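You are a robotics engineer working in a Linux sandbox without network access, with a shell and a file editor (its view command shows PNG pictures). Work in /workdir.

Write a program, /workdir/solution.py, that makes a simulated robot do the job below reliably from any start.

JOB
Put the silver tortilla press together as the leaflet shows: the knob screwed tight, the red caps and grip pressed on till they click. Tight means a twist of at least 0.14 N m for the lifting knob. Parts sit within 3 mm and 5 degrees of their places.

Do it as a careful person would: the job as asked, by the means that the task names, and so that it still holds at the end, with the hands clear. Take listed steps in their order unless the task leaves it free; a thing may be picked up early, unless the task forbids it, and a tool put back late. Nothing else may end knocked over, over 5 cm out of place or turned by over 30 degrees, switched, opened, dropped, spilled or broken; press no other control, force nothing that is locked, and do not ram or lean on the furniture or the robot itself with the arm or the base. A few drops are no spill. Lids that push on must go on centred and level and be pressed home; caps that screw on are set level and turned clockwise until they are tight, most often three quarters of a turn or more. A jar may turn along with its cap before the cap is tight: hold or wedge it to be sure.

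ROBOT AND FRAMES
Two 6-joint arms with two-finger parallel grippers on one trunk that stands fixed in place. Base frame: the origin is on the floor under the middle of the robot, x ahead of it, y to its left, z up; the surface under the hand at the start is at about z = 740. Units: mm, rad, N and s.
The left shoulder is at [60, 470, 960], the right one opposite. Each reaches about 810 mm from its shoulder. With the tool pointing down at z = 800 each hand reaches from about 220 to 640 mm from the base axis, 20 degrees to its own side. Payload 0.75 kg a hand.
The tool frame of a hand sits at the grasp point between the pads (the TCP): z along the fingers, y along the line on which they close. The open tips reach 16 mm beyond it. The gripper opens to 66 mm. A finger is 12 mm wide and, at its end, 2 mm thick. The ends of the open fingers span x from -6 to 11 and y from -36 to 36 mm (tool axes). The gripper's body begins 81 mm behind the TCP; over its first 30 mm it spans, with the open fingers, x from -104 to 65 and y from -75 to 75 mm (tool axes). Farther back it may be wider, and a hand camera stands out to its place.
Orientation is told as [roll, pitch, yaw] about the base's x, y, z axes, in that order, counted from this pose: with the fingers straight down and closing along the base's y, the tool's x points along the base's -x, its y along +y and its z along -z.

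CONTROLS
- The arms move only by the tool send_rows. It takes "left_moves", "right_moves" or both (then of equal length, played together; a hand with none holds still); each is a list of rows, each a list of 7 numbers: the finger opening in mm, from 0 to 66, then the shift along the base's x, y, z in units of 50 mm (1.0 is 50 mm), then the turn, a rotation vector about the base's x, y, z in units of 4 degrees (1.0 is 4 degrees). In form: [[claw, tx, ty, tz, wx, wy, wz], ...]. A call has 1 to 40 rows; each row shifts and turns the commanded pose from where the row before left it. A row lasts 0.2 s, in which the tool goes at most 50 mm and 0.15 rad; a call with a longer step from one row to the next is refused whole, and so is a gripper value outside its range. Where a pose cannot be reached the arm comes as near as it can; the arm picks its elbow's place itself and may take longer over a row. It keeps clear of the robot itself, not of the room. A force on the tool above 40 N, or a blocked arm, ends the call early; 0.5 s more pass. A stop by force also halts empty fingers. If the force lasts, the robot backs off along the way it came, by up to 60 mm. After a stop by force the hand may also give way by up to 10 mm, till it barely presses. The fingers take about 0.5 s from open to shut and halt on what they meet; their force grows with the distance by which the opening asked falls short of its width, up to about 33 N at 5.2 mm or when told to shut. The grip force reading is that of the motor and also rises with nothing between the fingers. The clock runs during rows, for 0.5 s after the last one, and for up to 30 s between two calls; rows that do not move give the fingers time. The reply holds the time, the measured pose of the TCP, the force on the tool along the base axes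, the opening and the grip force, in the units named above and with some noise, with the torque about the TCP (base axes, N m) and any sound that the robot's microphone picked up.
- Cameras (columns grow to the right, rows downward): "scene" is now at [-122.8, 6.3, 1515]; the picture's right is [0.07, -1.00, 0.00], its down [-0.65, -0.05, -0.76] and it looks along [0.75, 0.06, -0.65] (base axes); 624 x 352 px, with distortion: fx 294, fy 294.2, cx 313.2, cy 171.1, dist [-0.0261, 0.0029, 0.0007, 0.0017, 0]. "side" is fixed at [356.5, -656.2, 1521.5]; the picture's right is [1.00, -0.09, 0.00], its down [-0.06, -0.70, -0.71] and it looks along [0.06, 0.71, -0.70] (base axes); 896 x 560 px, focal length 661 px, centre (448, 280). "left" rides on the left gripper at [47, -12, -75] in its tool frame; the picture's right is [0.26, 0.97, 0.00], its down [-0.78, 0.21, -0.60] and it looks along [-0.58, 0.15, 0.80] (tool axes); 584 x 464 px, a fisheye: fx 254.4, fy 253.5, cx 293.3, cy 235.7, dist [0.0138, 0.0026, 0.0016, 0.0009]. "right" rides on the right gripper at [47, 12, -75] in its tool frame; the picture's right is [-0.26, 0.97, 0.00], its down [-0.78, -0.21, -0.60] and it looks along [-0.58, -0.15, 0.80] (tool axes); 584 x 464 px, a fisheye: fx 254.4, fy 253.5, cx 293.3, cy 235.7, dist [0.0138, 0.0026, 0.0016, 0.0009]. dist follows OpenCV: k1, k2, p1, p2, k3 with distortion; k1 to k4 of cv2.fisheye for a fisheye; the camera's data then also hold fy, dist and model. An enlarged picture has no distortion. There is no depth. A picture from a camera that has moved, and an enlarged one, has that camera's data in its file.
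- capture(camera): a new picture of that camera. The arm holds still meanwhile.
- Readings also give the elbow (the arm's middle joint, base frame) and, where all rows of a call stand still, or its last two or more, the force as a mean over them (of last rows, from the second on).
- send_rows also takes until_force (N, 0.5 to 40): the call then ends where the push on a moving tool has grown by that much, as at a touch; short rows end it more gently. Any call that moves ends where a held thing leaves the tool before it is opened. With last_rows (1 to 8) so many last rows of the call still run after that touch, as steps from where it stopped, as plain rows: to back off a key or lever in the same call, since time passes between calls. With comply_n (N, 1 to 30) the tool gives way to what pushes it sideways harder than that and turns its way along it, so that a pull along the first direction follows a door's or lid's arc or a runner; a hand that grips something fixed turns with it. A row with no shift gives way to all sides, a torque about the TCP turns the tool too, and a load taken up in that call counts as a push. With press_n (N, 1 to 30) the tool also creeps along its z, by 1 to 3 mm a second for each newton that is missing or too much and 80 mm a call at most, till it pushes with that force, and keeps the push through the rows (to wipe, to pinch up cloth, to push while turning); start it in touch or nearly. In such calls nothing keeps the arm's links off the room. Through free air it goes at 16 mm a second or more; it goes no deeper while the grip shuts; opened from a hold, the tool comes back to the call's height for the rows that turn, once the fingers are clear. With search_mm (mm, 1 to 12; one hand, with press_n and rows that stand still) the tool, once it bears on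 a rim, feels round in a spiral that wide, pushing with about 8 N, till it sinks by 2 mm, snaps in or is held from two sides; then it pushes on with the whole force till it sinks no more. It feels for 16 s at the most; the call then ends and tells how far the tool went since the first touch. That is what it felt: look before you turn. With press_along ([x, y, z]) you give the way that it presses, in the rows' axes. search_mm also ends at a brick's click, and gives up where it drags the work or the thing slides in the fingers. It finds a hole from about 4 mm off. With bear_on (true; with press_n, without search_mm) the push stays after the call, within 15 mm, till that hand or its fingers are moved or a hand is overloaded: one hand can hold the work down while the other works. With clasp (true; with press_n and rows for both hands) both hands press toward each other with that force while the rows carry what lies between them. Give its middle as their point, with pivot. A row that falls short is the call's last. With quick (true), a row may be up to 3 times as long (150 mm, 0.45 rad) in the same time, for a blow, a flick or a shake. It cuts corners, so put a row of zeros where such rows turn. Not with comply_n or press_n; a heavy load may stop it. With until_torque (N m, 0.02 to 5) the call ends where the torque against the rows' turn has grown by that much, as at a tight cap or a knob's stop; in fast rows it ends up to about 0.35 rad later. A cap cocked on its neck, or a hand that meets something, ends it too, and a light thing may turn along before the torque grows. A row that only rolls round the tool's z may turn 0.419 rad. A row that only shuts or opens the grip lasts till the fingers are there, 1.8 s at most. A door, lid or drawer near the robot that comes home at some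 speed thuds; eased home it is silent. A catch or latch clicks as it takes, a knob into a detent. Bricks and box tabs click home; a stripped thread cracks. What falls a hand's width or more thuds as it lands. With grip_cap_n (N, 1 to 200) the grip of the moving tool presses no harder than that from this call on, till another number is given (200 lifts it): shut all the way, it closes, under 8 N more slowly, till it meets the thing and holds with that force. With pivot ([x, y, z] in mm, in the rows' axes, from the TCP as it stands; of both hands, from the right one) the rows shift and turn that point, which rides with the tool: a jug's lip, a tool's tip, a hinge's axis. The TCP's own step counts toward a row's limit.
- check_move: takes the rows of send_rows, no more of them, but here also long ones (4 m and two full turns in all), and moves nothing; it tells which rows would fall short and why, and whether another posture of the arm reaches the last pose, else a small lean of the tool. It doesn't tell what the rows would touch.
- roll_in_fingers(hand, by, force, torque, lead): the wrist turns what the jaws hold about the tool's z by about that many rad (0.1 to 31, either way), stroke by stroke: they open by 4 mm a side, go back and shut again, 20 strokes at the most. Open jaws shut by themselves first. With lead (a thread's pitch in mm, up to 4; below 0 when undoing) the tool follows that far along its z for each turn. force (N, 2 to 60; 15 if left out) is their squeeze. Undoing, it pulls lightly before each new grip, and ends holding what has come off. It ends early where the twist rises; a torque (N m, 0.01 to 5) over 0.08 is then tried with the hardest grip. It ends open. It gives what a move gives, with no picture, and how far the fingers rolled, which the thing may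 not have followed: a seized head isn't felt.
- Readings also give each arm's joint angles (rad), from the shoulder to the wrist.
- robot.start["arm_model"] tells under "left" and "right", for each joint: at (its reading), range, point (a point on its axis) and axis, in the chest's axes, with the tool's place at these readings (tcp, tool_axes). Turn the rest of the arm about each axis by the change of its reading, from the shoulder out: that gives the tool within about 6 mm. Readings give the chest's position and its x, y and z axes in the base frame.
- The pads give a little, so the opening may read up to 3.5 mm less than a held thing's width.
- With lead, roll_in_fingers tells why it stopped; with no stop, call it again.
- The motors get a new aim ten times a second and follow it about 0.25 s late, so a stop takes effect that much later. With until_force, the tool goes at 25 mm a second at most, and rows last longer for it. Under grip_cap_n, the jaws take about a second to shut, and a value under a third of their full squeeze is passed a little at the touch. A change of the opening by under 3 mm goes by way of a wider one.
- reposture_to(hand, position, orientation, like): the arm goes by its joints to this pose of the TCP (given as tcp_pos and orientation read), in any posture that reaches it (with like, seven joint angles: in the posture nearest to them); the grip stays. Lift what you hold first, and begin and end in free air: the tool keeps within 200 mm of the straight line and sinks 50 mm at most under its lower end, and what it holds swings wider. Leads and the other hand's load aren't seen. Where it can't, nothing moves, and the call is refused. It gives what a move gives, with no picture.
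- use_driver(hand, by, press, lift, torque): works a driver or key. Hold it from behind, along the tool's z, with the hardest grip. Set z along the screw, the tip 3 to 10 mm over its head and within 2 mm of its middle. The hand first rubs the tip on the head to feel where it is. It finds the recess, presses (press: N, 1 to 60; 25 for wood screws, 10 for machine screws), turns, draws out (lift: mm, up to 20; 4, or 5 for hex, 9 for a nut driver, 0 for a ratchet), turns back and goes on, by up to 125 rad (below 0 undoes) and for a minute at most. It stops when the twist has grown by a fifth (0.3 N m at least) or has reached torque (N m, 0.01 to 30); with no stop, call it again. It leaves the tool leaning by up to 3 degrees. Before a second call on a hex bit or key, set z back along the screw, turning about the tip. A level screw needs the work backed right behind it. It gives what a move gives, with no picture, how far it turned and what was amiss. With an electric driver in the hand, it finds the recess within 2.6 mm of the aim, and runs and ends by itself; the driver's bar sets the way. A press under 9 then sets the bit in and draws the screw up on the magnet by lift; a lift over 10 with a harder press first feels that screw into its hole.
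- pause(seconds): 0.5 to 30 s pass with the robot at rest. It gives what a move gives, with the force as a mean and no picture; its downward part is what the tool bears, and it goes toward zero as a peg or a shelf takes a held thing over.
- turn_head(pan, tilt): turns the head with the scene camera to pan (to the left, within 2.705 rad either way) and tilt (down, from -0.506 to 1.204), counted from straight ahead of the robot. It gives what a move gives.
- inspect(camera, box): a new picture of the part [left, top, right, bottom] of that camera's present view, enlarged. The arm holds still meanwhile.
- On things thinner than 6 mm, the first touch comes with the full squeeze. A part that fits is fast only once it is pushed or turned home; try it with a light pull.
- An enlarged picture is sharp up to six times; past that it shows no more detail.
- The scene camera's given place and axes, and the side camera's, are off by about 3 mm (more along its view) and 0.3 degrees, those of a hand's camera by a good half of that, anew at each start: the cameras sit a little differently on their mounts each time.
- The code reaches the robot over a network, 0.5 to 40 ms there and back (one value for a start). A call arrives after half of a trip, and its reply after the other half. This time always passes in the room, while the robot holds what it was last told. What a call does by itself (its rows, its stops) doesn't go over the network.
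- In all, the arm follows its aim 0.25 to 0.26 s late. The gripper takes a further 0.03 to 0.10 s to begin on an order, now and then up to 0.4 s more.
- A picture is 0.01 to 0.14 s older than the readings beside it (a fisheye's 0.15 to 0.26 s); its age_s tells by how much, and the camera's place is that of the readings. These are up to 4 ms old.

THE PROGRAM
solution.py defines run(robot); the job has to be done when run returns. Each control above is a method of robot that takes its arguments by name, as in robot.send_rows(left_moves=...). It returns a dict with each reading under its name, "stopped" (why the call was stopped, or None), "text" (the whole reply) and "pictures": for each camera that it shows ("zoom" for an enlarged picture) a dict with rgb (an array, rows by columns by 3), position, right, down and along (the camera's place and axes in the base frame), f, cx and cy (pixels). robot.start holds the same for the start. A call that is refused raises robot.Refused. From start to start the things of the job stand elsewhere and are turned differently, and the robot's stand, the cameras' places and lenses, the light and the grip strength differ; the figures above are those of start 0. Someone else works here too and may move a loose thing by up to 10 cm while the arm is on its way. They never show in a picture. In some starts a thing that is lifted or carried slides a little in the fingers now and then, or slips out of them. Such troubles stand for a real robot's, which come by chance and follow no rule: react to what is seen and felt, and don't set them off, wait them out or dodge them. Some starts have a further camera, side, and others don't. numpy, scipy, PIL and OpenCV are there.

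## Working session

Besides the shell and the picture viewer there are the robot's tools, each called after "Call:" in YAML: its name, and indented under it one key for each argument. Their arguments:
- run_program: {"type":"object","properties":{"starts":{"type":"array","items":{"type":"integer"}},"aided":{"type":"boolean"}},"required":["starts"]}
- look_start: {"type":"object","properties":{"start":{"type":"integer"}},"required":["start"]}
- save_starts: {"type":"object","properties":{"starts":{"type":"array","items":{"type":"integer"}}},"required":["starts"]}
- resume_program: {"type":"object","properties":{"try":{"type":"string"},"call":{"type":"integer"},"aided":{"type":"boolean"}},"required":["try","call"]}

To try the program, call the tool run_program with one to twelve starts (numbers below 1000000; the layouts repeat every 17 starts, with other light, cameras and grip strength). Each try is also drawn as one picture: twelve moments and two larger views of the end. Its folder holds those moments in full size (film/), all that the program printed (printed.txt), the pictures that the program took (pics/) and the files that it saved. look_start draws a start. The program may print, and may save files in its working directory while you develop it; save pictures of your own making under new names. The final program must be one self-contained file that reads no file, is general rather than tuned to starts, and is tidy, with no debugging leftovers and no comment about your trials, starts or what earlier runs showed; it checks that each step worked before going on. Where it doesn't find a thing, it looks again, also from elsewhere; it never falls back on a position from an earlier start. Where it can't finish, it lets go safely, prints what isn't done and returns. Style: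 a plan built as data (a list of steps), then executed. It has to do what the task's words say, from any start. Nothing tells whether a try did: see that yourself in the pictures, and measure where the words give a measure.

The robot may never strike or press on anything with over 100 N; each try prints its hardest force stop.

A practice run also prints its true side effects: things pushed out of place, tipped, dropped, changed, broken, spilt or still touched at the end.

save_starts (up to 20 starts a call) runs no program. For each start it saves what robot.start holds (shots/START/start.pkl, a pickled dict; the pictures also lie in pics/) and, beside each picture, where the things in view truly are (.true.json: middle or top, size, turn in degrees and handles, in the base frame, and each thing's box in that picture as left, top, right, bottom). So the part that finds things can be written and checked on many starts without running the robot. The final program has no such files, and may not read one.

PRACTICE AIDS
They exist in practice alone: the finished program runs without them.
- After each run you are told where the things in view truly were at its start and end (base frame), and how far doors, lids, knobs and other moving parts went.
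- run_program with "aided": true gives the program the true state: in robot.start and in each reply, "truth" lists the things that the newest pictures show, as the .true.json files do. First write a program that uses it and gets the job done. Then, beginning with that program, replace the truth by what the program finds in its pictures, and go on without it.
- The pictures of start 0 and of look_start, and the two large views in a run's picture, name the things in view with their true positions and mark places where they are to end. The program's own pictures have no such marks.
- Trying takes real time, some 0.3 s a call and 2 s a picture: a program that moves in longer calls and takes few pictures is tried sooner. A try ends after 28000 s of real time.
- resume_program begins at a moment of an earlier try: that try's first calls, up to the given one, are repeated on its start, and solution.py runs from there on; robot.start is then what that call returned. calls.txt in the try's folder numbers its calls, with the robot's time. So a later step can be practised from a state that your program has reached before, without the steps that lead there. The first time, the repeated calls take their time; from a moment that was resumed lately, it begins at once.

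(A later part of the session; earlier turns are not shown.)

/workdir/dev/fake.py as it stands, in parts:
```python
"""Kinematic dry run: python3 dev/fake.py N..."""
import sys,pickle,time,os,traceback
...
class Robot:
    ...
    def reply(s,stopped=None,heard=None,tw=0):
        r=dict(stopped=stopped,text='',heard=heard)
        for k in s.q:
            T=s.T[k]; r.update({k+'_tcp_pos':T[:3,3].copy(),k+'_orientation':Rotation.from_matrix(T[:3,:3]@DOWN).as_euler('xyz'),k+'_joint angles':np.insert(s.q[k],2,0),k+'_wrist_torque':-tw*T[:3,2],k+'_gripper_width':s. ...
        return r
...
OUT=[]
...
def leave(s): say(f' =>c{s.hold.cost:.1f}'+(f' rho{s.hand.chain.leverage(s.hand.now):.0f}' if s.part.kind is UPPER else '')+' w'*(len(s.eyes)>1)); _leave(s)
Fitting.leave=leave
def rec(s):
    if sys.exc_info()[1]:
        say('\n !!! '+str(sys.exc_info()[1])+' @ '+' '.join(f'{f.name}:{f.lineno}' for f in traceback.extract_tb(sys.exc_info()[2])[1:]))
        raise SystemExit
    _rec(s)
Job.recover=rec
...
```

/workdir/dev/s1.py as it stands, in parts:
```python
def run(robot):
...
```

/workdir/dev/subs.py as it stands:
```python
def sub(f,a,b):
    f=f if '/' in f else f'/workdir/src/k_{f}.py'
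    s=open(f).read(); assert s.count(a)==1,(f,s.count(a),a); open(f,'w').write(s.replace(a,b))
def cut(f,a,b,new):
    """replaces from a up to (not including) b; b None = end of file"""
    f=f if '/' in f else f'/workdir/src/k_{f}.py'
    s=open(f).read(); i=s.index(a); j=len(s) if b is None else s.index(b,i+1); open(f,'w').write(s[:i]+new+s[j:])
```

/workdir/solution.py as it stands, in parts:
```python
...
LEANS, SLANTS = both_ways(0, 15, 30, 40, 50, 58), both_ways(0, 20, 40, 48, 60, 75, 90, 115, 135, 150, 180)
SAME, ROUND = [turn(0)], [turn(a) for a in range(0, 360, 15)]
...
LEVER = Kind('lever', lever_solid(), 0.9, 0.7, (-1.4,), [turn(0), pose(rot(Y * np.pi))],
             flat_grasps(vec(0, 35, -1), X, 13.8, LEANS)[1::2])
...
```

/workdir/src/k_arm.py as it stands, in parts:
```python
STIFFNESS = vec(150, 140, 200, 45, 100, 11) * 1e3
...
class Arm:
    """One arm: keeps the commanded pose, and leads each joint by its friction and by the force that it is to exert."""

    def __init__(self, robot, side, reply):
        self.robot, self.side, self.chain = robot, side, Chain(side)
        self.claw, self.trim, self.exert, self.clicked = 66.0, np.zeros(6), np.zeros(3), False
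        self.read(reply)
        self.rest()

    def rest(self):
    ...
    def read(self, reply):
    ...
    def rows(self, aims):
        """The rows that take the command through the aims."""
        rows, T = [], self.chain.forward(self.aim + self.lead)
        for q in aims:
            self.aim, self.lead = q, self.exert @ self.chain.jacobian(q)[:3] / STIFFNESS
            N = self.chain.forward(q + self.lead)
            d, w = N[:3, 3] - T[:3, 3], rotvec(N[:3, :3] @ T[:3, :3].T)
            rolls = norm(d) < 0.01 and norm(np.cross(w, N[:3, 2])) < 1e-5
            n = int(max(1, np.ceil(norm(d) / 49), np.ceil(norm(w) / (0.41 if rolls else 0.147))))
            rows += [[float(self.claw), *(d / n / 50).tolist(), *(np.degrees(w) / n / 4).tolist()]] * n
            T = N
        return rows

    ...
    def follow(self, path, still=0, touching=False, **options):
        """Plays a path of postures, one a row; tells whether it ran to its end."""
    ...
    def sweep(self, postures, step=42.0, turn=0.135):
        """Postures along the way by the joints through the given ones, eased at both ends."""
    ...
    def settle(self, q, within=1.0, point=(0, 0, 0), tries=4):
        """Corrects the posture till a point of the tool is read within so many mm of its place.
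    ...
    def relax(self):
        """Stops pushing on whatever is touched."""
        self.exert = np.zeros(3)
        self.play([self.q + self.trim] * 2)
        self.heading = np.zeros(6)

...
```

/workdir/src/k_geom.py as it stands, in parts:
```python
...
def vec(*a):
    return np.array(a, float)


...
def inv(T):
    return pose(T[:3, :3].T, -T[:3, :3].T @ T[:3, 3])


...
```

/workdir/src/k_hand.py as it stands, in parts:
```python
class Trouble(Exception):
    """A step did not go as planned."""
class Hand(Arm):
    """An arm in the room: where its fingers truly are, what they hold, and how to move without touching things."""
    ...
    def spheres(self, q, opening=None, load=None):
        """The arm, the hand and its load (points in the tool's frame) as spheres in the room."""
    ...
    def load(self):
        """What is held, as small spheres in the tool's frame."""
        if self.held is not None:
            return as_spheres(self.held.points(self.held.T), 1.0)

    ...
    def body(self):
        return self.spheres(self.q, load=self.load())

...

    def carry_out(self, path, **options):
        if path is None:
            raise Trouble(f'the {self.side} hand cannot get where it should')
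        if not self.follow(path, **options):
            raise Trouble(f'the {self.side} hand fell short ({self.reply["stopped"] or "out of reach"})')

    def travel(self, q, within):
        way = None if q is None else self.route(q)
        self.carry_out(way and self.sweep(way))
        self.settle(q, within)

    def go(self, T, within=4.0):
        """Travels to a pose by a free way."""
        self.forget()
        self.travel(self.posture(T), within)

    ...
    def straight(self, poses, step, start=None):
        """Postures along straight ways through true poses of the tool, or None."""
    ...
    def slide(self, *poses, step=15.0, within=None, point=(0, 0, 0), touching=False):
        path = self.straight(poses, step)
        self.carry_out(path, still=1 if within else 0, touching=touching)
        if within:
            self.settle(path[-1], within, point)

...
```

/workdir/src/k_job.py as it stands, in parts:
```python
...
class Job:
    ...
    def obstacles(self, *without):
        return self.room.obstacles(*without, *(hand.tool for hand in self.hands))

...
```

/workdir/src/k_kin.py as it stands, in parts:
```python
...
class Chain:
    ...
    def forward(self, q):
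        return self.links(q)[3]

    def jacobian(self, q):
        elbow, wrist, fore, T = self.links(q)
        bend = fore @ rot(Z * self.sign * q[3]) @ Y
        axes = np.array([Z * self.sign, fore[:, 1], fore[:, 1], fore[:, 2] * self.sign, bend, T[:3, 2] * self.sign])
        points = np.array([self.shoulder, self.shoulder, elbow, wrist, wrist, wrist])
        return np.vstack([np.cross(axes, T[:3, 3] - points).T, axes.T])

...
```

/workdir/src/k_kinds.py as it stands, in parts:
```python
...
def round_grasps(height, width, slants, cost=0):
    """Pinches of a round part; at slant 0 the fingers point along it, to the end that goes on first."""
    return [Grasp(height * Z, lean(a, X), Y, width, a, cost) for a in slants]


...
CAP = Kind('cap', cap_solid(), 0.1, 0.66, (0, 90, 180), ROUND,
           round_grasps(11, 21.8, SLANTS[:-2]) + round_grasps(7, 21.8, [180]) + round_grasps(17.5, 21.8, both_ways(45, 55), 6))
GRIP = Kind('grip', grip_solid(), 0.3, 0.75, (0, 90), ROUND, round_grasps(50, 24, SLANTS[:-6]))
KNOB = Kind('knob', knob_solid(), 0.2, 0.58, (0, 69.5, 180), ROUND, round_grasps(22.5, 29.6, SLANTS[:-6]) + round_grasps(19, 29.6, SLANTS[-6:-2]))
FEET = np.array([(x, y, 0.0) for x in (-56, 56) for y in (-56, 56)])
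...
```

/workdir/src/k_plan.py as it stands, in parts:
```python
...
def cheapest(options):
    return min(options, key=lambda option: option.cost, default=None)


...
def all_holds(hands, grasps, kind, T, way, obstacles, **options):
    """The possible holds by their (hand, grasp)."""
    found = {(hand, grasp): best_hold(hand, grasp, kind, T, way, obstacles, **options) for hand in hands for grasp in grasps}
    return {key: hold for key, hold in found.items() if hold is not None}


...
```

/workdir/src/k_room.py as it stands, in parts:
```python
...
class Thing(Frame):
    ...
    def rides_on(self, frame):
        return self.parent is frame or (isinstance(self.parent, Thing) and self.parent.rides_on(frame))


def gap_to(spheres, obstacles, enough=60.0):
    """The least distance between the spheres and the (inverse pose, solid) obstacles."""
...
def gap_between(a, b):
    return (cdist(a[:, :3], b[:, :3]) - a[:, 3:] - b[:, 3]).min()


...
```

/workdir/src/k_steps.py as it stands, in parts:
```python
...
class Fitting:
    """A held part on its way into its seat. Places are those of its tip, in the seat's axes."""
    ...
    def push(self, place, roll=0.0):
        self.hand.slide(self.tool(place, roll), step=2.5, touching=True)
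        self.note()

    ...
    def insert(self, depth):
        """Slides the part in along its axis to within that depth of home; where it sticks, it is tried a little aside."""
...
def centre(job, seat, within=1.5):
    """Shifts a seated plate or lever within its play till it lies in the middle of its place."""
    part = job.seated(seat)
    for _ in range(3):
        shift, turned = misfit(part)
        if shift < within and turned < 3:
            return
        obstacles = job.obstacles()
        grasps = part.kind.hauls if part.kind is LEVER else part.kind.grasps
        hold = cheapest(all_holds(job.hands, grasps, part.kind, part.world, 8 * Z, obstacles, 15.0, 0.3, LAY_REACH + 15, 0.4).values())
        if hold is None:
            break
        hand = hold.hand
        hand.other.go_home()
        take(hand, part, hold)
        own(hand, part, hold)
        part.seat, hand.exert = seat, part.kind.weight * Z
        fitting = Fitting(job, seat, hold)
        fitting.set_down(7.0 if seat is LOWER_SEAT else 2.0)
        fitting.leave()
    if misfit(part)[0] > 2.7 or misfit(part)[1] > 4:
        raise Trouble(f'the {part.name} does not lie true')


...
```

```bash
cd /workdir; python3 - <<'E'
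import sys; sys.path.insert(0,'dev')
from subs import *
sub('steps',"""        obstacles = job.obstacles()
        grasps = part.kind.hauls if part.kind is LEVER else part.kind.grasps
        hold = cheapest(all_holds(job.hands, grasps, part.kind, part.world, 8 * Z, obstacles, 15.0, 0.3, LAY_REACH + 15, 0.4).values())
""","""        grasps = part.kind.hauls if part.kind is LEVER else part.kind.grasps
        hold = cheapest(all_holds(job.hands, grasps, part.kind, part.world, 8 * Z, job.obstacles(),
                                  play=15.0, roll=0.3, reach=LAY_REACH + 15, spare=0.4).values())
""")
sub('dev/fake.py',"Fitting.leave=leave\n","""Fitting.leave=leave
_push=Fitting.push
Fitting.push=lambda s,p,roll=0.: _push(s,(p[0],p[1],max(p[2],0)),roll)
_ins=Fitting.insert
Fitting.insert=lambda s,d: (_ins(s,d),s.push((0,0,0)))
""")
E
(timeout 570 python3 dev/fake.py 0 1 2 3 4 5 6 7 > /tmp/fa.txt 2>&1 &  timeout 570 python3 dev/fake.py 8 9 10 11 12 13 14 15 16 > /tmp/fb.txt 2>&1; wait); cat /tmp/fa.txt /tmp/fb.txt | cut -c1-220
```

```text
The tortilla press is put together.
== 0: cpu 29 sim 744 looks 166 
   R cap(358,-180,-12) s0 c0.3 ->(355,-194,45)
   R cap(460,-157,6) s0 c0.3 ->(295,-194,45)
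   R upper(570,-108,-90) s40 c2.1 drag(485,-137,-90) ->(285,-336,150)
   L base(560,135,-74) s50 c11.2 drag(453,115,-35) drag(364,-17,-90)
   L lower(671,467,65) s15 c0.5 =>c0.6 w
   R upper(285,-336,150) s30 c0.3 =>c2.2 rho512 w
   R pin(451,-245,-10) s-75 c0.5 ->(328,126,-150 t83)
   L pin(328,126,-150 t83) s-90 c0.4 ->(274,191,60 t83)
   L pin(274,191,60 t83) s-48 c0.6 =>c0.7 w
   R cap(295,-194,45) s-48 c0.6 =>c1.1 w
   R knob(685,-296,0) s-40 c0.7 ->(295,-214,30)
   R knob(295,-214,30) s0 c0.3 =>c0.4
   L lever(498,470,180) s0 c0.3 =>c0.3 w
   R pin(511,-245,5) s-75 c0.5 ->(328,126,-150 t83)
   L pin(328,126,-150 t83) s-90 c0.4 ->(274,191,60 t83)
   L pin(274,191,60 t83) s-48 c0.6 =>c0.8 w
   R cap(355,-194,45) s20 c0.5 =>c0.9 w
   L grip(431,387,3) s-60 c0.4 ->(260,206,30 t90)
   L grip(260,206,30 t90) s90 c0.3 =>c0.9 w
== 1: cpu 25 sim 226 looks 46 
   L grip(363,168,3) s-60 c0.4 ->(323,234,-120 t90)
   L knob(378,43,3) s0 c0.4 ->(344,160,-45)
   R cap(379,-119,-5) s0 c0.4 ->(345,-220,45)
   R upper(560,-53,-90) s50 c2.4 drag(450,-63,-65) ->(295,-18,30)
   R upper(295,-18,30) s0 c1.5 drag(281,-45,30) ->(305,-320,-90)
   L lower(632,358,-175) s0 c0.4 ->(283,400,-60)
   L base(564,161,-90) s40 c11.0 drag(570,260,-26) drag(364,-38,-89)
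   L lower(283,400,-60) s0 c0.5 =>c0.5 w
   R upper(305,-320,-90) s30 c2.0
 !!! the right hand cannot get where it should @ lay:195 bring:144 come_in:49 go:112 travel:106 carry_out:100
== 2: cpu 30 sim 646 looks 138 
   L grip(629,300,-15) s-60 c0.4 ->(349,183,-150 t90)
   L knob(349,118,-0) s0 c0.3 ->(275,203,-45)
   R cap(485,-22,-17) s20 c0.4 ->(355,-217,165)
   R upper(623,-41,-94) s50 c9.2 drag(584,-71,-94)
   R upper(584,-71,-94) s50 c2.4 drag(474,-75,-69) ->(285,-15,30)
   R upper(285,-15,30) s30 c0.4 ->(286,-315,30)
   L base(575,163,-90) s40 c11.9 drag(517,235,-20) drag(379,-36,-91)
   L lower(631,468,100) s0 c0.5 =>c0.4 w
   R upper(286,-315,30) s30 c0.5 =>c1.7 rho504 w
   R pin(451,-191,12) s-60 c0.5 ->(370,123,-150 t83)
   L pin(370,123,-150 t83) s-75 c0.4 ->(435,143,90 t83)
   L pin(435,143,90 t83) s-48 c0.6 =>c0.7 w
   R cap(355,-217,165) s-48 c0.7 =>c1.2 w
   L knob(275,203,-45) s0 c0.3 =>c0.3
   L lever(500,526,180) s0 c0.3 =>c0.4 w
   R pin(512,-190,10) s-60 c0.4 ->(370,123,-150 t83)
   L pin(370,123,-150 t83) s-75 c0.4 ->(435,143,90 t83)
   L pin(435,143,90 t83) s-48 c0.6 =>c0.8 w
 !!! the cap cannot be grasped the way that its place needs @ press_on:240 bring:142 fetch:208
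== 3: cpu 41 sim 263 looks 67 
   L grip(438,271,-6) s-60 c0.4 ->(297,-174,90 t90)
   R upper(633,-147,-89) s40 c3.1 drag(439,-67,-64) ->(368,-296,-150)
   R upper(368,-296,-150) s-15 c0.4 ->(286,3,150)
   L upper(286,3,150) s40 c0.4 ->(361,368,-30)
   L base(620,96,91) s-15 c6.2 drag(422,122,82) drag(380,116,90)
   L lower(694,337,-89) s-15 c1.1 =>c0.6 w
   L upper(361,368,-30) s0 c0.3 =>c0.3 rho470 w
   R pin(514,-285,9) s-48 c0.4 =>c0.7 w
   R cap(416,-180,13) s0 c0.3 ->(357,-134,45)
   L cap(357,-134,45) s40 c0.8
 !!! the left hand cannot get where it should @ press_on:240 bring:144 come_in:49 go:112 travel:106 carry_out:100
== 4: cpu 343 sim 180 looks 25 
   L grip(430,387,-5) s-60 c0.4 ->(361,368,90 t90)
   L cap(470,-86,-11) s-48 c0.7 ->(562,28,105)
   R upper(578,-107,-90) s30 c2.2 drag(473,-141,-90) ->(294,-375,-150)
   L base(364,202,160) s58 c2.3 drag(391,87,-173)^ drag(335,43,153)^
   R base(335,42,153) s15 c1.6 drag(335,43,153) drag(335,43,153)
   R base(335,43,153) s15 c1.6 drag(335,42,153) drag(335,43,153)
   R base(335,43,153) s15 c1.6 drag(334,43,154) drag(334,43,154)
   R base(334,43,154) s15 c1.6 drag(334,43,154) drag(334,43,154)
 !!! the base cannot be brought to where both hands reach it @ bring_near:189
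== 5: cpu 73 sim 5 looks 0 
 !!! the base cannot be brought to where both hands reach it @ bring_near:189
== 6: cpu 3 sim 27 looks 5 
   L grip(462,257,-4) s-60 c0.4 ->(357,-152,90 t90)
 !!! there is no place to set the upper plate aside @ bring_near:157 clear:191 park:185
The tortilla press is put together.
== 7: cpu 23 sim 655 looks 141 
   R knob(381,-27,-0) s0 c0.3 ->(294,4,60)
   L knob(294,4,60) s-20 c0.4 ->(274,284,-45)
   L upper(570,47,-90) s50 c2.3 drag(486,82,-115) ->(295,524,180)
   L base(491,270,-83) s50 c1.5 drag(412,377,-6)^ drag(379,96,-90)^
   L lower(641,560,170) s0 c0.4 =>c0.4 w
   L upper(295,524,180) s15 c0.4 =>c0.4 rho467 w
   L pin(450,-88,-10) s-48 c0.4 =>c0.7 w
   R cap(433,-172,-12) s-48 c0.6 =>c1.2 w
   L knob(274,284,-45) s0 c0.5 =>c0.3
   L lever(501,625,180) s0 c0.3 =>c0.3 w
   L pin(510,-88,10) s-48 c1.4 =>c0.8 w
   L cap(698,183,17) s40 c1.6 ->(354,-96,-30)
   R cap(354,-96,-30) s20 c0.5 =>c1.1 w
   L grip(727,293,-16) s75 c2.0 =>c1.9 w
== 8: cpu 13 sim 48 looks 10 
   L grip(335,106,3 t91) s90 c0.3 ->(290,-80,150 t90)
   L cap(376,19,-10) s0 c0.3 ->(337,299,-30)
 !!! no hand can pick up the upper plate @ bring_near:174 park:180 picks:160
== 9: cpu 21 sim 307 looks 73 
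   L grip(356,129,-4) s-60 c0.4 ->(339,269,90 t90)
   R cap(365,-35,15) s0 c0.4 ->(320,-192,45)
   R upper(554,-6,-90) s58 c6.8 drag(533,-27,-90)
   R upper(533,-27,-90) s40 c2.7 drag(404,-45,-65) ->(290,-10,30)
   L upper(290,-10,30) s-15 c0.3 ->(288,646,-150)
   L base(560,208,-90) s-30 c4.9 drag(464,42,-28) drag(351,62,-88)
   L lower(635,504,92) s15 c0.5 =>c0.6
   L upper(288,646,-150) s15 c0.4 =>c0.4 rho480 w
   L pin(437,-142,14) s-48 c1.4 =>c0.7 w
   R cap(320,-192,45) s-48 c0.6 =>c1.1 w
 !!! no hand can pick up the knob @ slip_in:232 bring:142 fetch:201 picks:160
== 10: cpu 24 sim 217 looks 47 
   L knob(470,22,8) s-20 c0.4 ->(344,176,-45)
   R cap(356,-88,7) s0 c0.3 ->(345,-244,45)
   R cap(574,-248,3) s0 c0.5 ->(545,-343,15)
   R upper(621,-135,2) s50 c9.0 drag(595,-150,-23)
   R upper(595,-150,-23) s50 c2.9 drag(601,-180,-23)
   R upper(601,-180,-23) s50 c3.5 drag(589,-249,-48) ->(295,-82,30)
   R upper(295,-82,30) s-15 c0.3 ->(307,-354,-60)
   L base(565,157,-90) s40 c11.3 drag(476,210,-19) drag(349,-51,-92)
   L lower(632,487,83) s15 c0.5 =>c0.6 w
   R upper(307,-354,-60) s0 c0.5
 !!! the right hand cannot get where it should @ lay:195 bring:144 come_in:49 go:112 travel:106 carry_out:100
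== 11: cpu 39 sim 542 looks 118 
   R grip(363,57,4) s-60 c0.5 ->(234,-119,-30 t90)
   L knob(423,98,-7) s0 c0.3 ->(448,262,-30)
   R cap(423,-80,-5) s0 c0.3 ->(328,-118,60)
   R upper(588,-2,93) s-50 c6.6 drag(565,-22,93)
   R upper(565,-22,93) s-50 c2.3 drag(483,-60,118) ->(288,82,180)
   L upper(288,82,180) s-15 c0.3 ->(297,340,-150)
   L base(619,197,89) s15 c7.0 drag(446,26,140) drag(396,62,92)
   L lower(629,428,90) s-15 c0.5 =>c0.6 w
   L upper(297,340,-150) s-30 c0.3 =>c0.4 rho479 w
   R pin(444,-190,9) s-48 c0.4 =>c0.8 w
   L cap(328,-118,60) s40 c1.0 =>c0.9 w
   L knob(448,262,-30) s0 c0.3 =>c0.9
   L lever(493,523,180) s-15 c0.4 =>c0.4 w
   R pin(504,-189,10) s-48 c0.4 =>c0.8 w
 !!! the cap cannot be grasped the way that its place needs @ press_on:240 bring:142 fetch:208
== 12: cpu 72 sim 132 looks 20 
   R knob(411,-167,-3) s0 c0.3 ->(348,-251,30)
   R upper(563,-105,-90) s30 c2.1 drag(459,-141,-90) ->(299,-349,30)
   L base(433,102,-104) s-40 c0.3 drag(394,39,-56) drag(356,28,-65)
   R base(356,28,-65) s-15 c2.6 drag(353,24,-62) drag(350,19,-60)
   R base(350,19,-60) s-15 c1.2 drag(350,19,-60) drag(350,19,-60)
   R base(350,19,-60) s-15 c1.3 drag(350,19,-60) drag(350,19,-60)
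   R base(350,19,-60) s-15 c1.2 drag(350,19,-60) drag(350,19,-60)
 !!! the base cannot be brought to where both hands reach it @ bring_near:189
The tortilla press is put together.
== 13: cpu 18 sim 609 looks 132 
   L grip(370,70,3) s-60 c0.5 ->(312,275,60 t90)
   L knob(406,272,-178 t69) s-40 c1.7 ->(451,350,15)
   L upper(568,57,-90) s50 c2.2 drag(466,98,-90) ->(298,711,30)
   L base(572,271,-90) s-30 c2.3 drag(438,32,-23) drag(396,101,-87)
   L lower(625,521,93) s15 c0.5 =>c0.6
   L upper(298,711,30) s15 c0.4 =>c0.4 rho475 w
   L pin(450,-77,-13) s-48 c0.4 =>c0.7 w
   R cap(445,-153,-9) s-48 c1.1 =>c1.8 w
   L knob(451,350,15) s0 c0.3 =>c0.3
   L lever(496,627,179) s0 c0.3 =>c0.3 w
   L pin(510,-77,-13) s-48 c0.8 =>c0.8 w
   R cap(659,-174,-16) s40 c0.8 =>c1.0 w
   L grip(312,275,60 t90) s90 c0.4 =>c1.6 w
== 14: cpu 67 sim 5 looks 0 
 !!! the base cannot be brought to where both hands reach it @ bring_near:189
== 15: cpu 23 sim 108 looks 23 
   L grip(374,254,-9) s-60 c0.4 ->(347,207,-120 t90)
   R knob(359,-152,1) s0 c0.3 ->(350,-227,45)
   R cap(421,-90,-14) s0 c0.3 ->(290,-227,45)
   R upper(564,-59,-90) s50 c2.4 drag(454,-67,-65) ->(299,-25,30)
   R upper(299,-25,30) s0 c1.5 drag(285,-52,30) ->(313,-337,-60)
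 !!! the right hand cannot get where it should @ bring_near:174 park:183 hop:168 put:52 put:51 go:112 travel:106 carry_out:100
== 16: cpu 70 sim 4 looks 0 
 !!! the base cannot be brought to where both hands reach it @ bring_near:189
```

```bash
cd /workdir; python3 - <<'E'
import sys; sys.path.insert(0,'dev')
from subs import *
sub('kinds',"round_grasps(11, 21.8, SLANTS[:-2]) + round_grasps(7, 21.8, [180])","round_grasps(11, 21.8, SLANTS[:-8]) + round_grasps(7, 21.8, SLANTS[-6:-1])")
sub('kinds',"(0, 69.5, 180), ROUND, round_grasps(22.5, 29.6, SLANTS[:-6]) + round_grasps(19, 29.6, SLANTS[-6:-2]))","(0, 69.5, 90, 180), ROUND,\n            round_grasps(22.5, 29.6, SLANTS[:-6]) + round_grasps(17, 29.6, SLANTS[-6:-2]))")
sub('arm',"self.exert @ self.chain.jacobian(q)[:3] / STIFFNESS","np.r_[self.exert, self.wring * Z] @ self.chain.jacobian(q) / STIFFNESS")
sub('arm',"        self.claw, self.trim, self.exert, self.clicked = 66.0, np.zeros(6), np.zeros(3), False\n","        self.claw, self.trim, self.clicked = 66.0, np.zeros(6), False\n        self.exert, self.wring = np.zeros(3), 0.0\n")
sub('arm',"        self.exert = np.zeros(3)\n        self.play","        self.exert, self.wring = np.zeros(3), 0.0\n        self.play")
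sub('arm',"by its friction and by the force that it is to exert.\"\"\"","by its friction and by what the tool is to\n    exert: a force (N) and a torque about the vertical (wring, N mm).\"\"\"")
cut('hand',"    def carry_out(","    def go(","""    def carry_out(self, path, **options):
        if not self.follow(path, **options):
            raise Trouble(f'the {self.side} hand fell short ({self.reply["stopped"] or "out of reach"})')

    def travel(self, q, within):
        way = None if q is None else self.route(q)
        if way is None:
            raise Trouble(f'the {self.side} hand ' + ('cannot reach so far' if q is None else 'finds no free way'))
        self.carry_out(self.sweep(way))
        self.settle(q, within)

""")
sub('hand',"""        path = self.straight(poses, step)
""","""        path = self.straight(poses, step)
        if path is None:
            raise Trouble(f'the {self.side} hand cannot follow a straight way')
""")
E
cat > /tmp/d1.py <<'E'
import sys; sys.argv=sys.argv[:1]+sys.argv[1:]
__name__='x'; exec(open('/workdir/dev/fake.py').read())
_route=Hand.route
def route(s,goal,margin=28.):
    w=_route(s,goal,margin)
    if w is None:
        np.set_printoptions(precision=2)
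        ob=s.room.obstacles(s.tool,s.other.tool)
        for q in (s.q,goal):
            sp=s.spheres(q,max(s.width,s.claw),s.load()); print(q,s.chain.forward(q)[:3,3],gap_to(sp,ob),gap_between(sp,s.other.body()))
    return w
Hand.route=route
for n in map(int,sys.argv[1:]):
    r=Robot(n); del OUT[:]
    try: run(r)
    except SystemExit: pass
    print(n,''.join(OUT[-4:]))
E
python3 /tmp/d1.py 1 15 3
```

```text
[ 0.78  0.05  2.61 -1.34  0.37  2.03] [ 312.03 -319.95  816.88] 26.00000000003115 647.7811466089166
[ 1.17  0.55  1.56 -0.76  0.9   1.61] [358.06 -38.55 867.5 ] 16.17550189935008 373.50051554095216
1 
   L lower(283,400,-60) s0 c0.5 =>c0.5 w
   R upper(305,-320,-90) s30 c2.0
 !!! the right hand finds no free way @ lay:195 bring:144 come_in:49 go:112 travel:105
[ 1.1   0.62  1.48  0.    1.04 -0.99] [278.42 -40.71 818.  ] 18.454063195540726 359.23470828572766
[ 0.48  0.15  2.29  0.    0.7  -0.04] [ 324.03 -331.07  818.  ] 16.46391570948407 650.1105534716008
15 
   R upper(299,-25,30) s0 c1.5 drag(285,-52,30) ->(313,-337,-60)
 !!! the right hand finds no free way @ bring_near:174 park:183 hop:168 put:52 put:51 go:112 travel:105
[ 1.01  0.97  1.02  0.62  0.63 -0.98] [ 356.82 -127.9   805.22] 40.76125768405106 283.95595953292803
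[0.46 0.46 2.39 1.59 0.86 0.71] [271.3 195.4 790.3] 22.626635862561784 626.8188678906224
3 
   R cap(416,-180,13) s0 c0.3 ->(357,-134,45)
   L cap(357,-134,45) s40 c0.8
 !!! the left hand finds no free way @ press_on:240 bring:144 come_in:49 go:112 travel:105
```

```bash
cd /workdir; cat > /tmp/d1.py <<'E'
import sys
__name__='x'; exec(open('/workdir/dev/fake.py').read())
_route=Hand.route
def route(s,goal,margin=28.):
    w=_route(s,goal,margin)
    if w is None:
        np.set_printoptions(precision=2)
        up=vec(0, -0.16, 0, 0, 0.16, 0)
        kn=[s.q,s.q+up,goal+up,goal]
        things=[t for t in s.room.fixed+s.room.parts if not t.rides_on(s.tool)]
        for a,b in zip(kn,kn[1:]):
          for q in np.linspace(a,b,5):
            sp=s.spheres(q,max(s.width,s.claw),s.load()); g=[(gap_to(sp,[(inv(t.world),t.solid)]),t.name) for t in things]
            t=things[int(np.argmin([x[0] for x in g]))]; i=np.argmin([gap_to(sp[k:k+1],[(inv(t.world),t.solid)]) for k in range(len(sp))])
            print(s.chain.forward(q)[:3,3],min(g),sp[i])
    return w
Hand.route=route
for n in map(int,sys.argv[1:]):
    r=Robot(n); del OUT[:]
    try: run(r)
    except SystemExit: pass
    print(n,''.join(OUT[-4:]))
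E
python3 /tmp/d1.py 15 3
```

```text
[278.42 -40.71 818.  ] (np.float64(18.454063195540726), 'platform') [205.45 -62.14 791.6    1.  ]
[277.2  -43.11 837.22] (np.float64(17.233016937246617), 'platform') [204.23 -64.54 810.82   1.  ]
[275.63 -46.19 856.31] (np.float64(15.664497672111594), 'platform') [202.66 -67.62 829.91   1.  ]
[273.72 -49.95 875.25] (np.float64(13.7510146963603), 'platform') [200.75 -71.38 848.85   1.  ]
[271.46 -54.38 894.  ] (np.float64(20.000773954164515), 'platform') [205.21 -31.77 861.     1.  ]
[271.46 -54.38 894.  ] (np.float64(20.000773954164515), 'platform') [205.21 -31.77 861.     1.  ]
[ 309.51 -123.89  890.63] (np.float64(44.224138037310865), 'platform') [ 231.22 -139.6   864.23    1.  ]
[ 328.92 -197.37  884.67] (np.float64(30.18151496634688), 'pin') [ 405.09 -200.32  858.27    1.  ]
[ 329.56 -270.    876.07] (np.float64(26.651460070476432), 'pin') [ 408.15 -193.87  852.      1.  ]
[ 312.52 -337.13  864.8 ] (np.float64(23.561837773537434), 'jars') [ 381.49 -345.8   831.8     1.  ]
[ 312.52 -337.13  864.8 ] (np.float64(23.561837773537434), 'jars') [ 381.49 -345.8   831.8     1.  ]
[ 316.02 -335.29  853.3 ] (np.float64(20.052827842556837), 'jars') [ 384.99 -343.96  820.3     1.  ]
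[ 319.11 -333.66  841.66] (np.float64(16.95491527979783), 'jars') [ 388.07 -342.34  808.66    1.  ]
[ 321.78 -332.26  829.88] (np.float64(14.273056084508255), 'jars') [ 390.75 -340.93  796.88    1.  ]
[ 324.03 -331.07  818.  ] (np.float64(12.01154065930092), 'jars') [ 393.   -339.75  785.      1.  ]
15 
   R upper(299,-25,30) s0 c1.5 drag(285,-52,30) ->(313,-337,-60)
 !!! the right hand finds no free way @ bring_near:174 park:183 hop:168 put:52 put:51 go:112 travel:105
[ 356.82 -127.9   805.22] (np.float64(40.76125768405106), 'lower plate') [344.79 -43.58 832.57  15.  ]
[ 353.28 -129.26  828.88] (np.float64(46.360635439490395), 'lower plate') [343.17 -44.4  855.32  15.  ]
[ 349.31 -129.71  852.48] (60.0, 'back wall') [ 361.21 -143.13  843.11    1.5 ]
[ 344.91 -129.25  875.96] (60.0, 'back wall') [ 356.49 -143.03  866.71    1.5 ]
[ 340.08 -127.88  899.29] (60.0, 'back wall') [ 351.34 -142.01  890.16    1.5 ]
[ 340.08 -127.88  899.29] (60.0, 'back wall') [ 351.34 -142.01  890.16    1.5 ]
[343.67 -43.66 870.84] (np.float64(54.093568827028705), 'lower plate') [339.82 -42.7  849.05   1.  ]
[329.69  37.08 859.16] (np.float64(39.532281310731406), 'upper plate') [348.15  63.75 856.65   6.2 ]
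[304.82 109.46 859.45] (np.float64(41.32166119515493), 'lower plate') [390.38 230.18 847.18  12.  ]
[273.84 173.13 865.52] (np.float64(51.255177276597045), 'base') [271.94 167.89 848.94   1.  ]
[273.84 173.13 865.52] (np.float64(51.255177276597045), 'base') [271.94 167.89 848.94   1.  ]
[274.47 177.63 846.44] (np.float64(32.89370839427826), 'base') [275.48 173.12 829.91   1.  ]
[274.25 182.85 827.5 ] (np.float64(21.087007636324902), 'base') [274.6  161.3  812.61   1.  ]
[273.19 188.78 808.76] (np.float64(16.201957844173194), 'pin') [273.52 168.04 792.77   1.  ]
[271.3 195.4 790.3] (np.float64(22.626635862561784), 'platform') [221.63 270.35 853.96  13.  ]
3 
   R cap(416,-180,13) s0 c0.3 ->(357,-134,45)
   L cap(357,-134,45) s40 c0.8
 !!! the left hand finds no free way @ press_on:240 bring:144 come_in:49 go:112 travel:105
```

```bash
cd /workdir; ls; ls src dev; wc -l src/*; cat dev/mk.sh
```

```text
__pycache__
dev
old
pics
runs
shots
solution.py
src
start0
dev:
fake.py
hooks.py
lay
lg.py
lib.py
mk.sh
models.py
mont.py
s1.py
subs.py
t4.py
t5.py
t6.py
top.py

src:
k_arm.py
k_cam.py
k_find.py
k_fit.py
k_geom.py
k_hand.py
k_haul.py
k_job.py
k_kin.py
k_kinds.py
k_look.py
k_parts.py
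k_plan.py
k_room.py
k_solid.py
k_steps.py
   139 src/k_arm.py
    92 src/k_cam.py
   185 src/k_find.py
   194 src/k_fit.py
    75 src/k_geom.py
   157 src/k_hand.py
   116 src/k_haul.py
   246 src/k_job.py
    61 src/k_kin.py
    69 src/k_kinds.py
    81 src/k_look.py
    87 src/k_parts.py
   255 src/k_plan.py
   147 src/k_room.py
   156 src/k_solid.py
   348 src/k_steps.py
  2408 total
#!/bin/bash
# mk.sh [dev files...]: builds solution.py from src (+ dev hooks if any file is given)
cd /workdir && python3 - "$@" <<'P'
import sys,os
mods='geom cam solid fit kin arm parts kinds room hand find look plan haul job steps'.split()
t='\n\n'.join(open(f'src/k_{m}.py').read() for m in mods if os.path.exists(f'src/k_{m}.py'))
for f in sys.argv[1:]:
    if f.endswith('.pkl'):
        import base64; t+='\nimport base64\nSTATE=pickle.loads(base64.b64decode(%r))\n'%base64.b64encode(open(f,'rb').read())
    else: t+='\n\n'+open(f).read()
open('solution.py','w').write(t)
P
python3 -m py_compile solution.py
```

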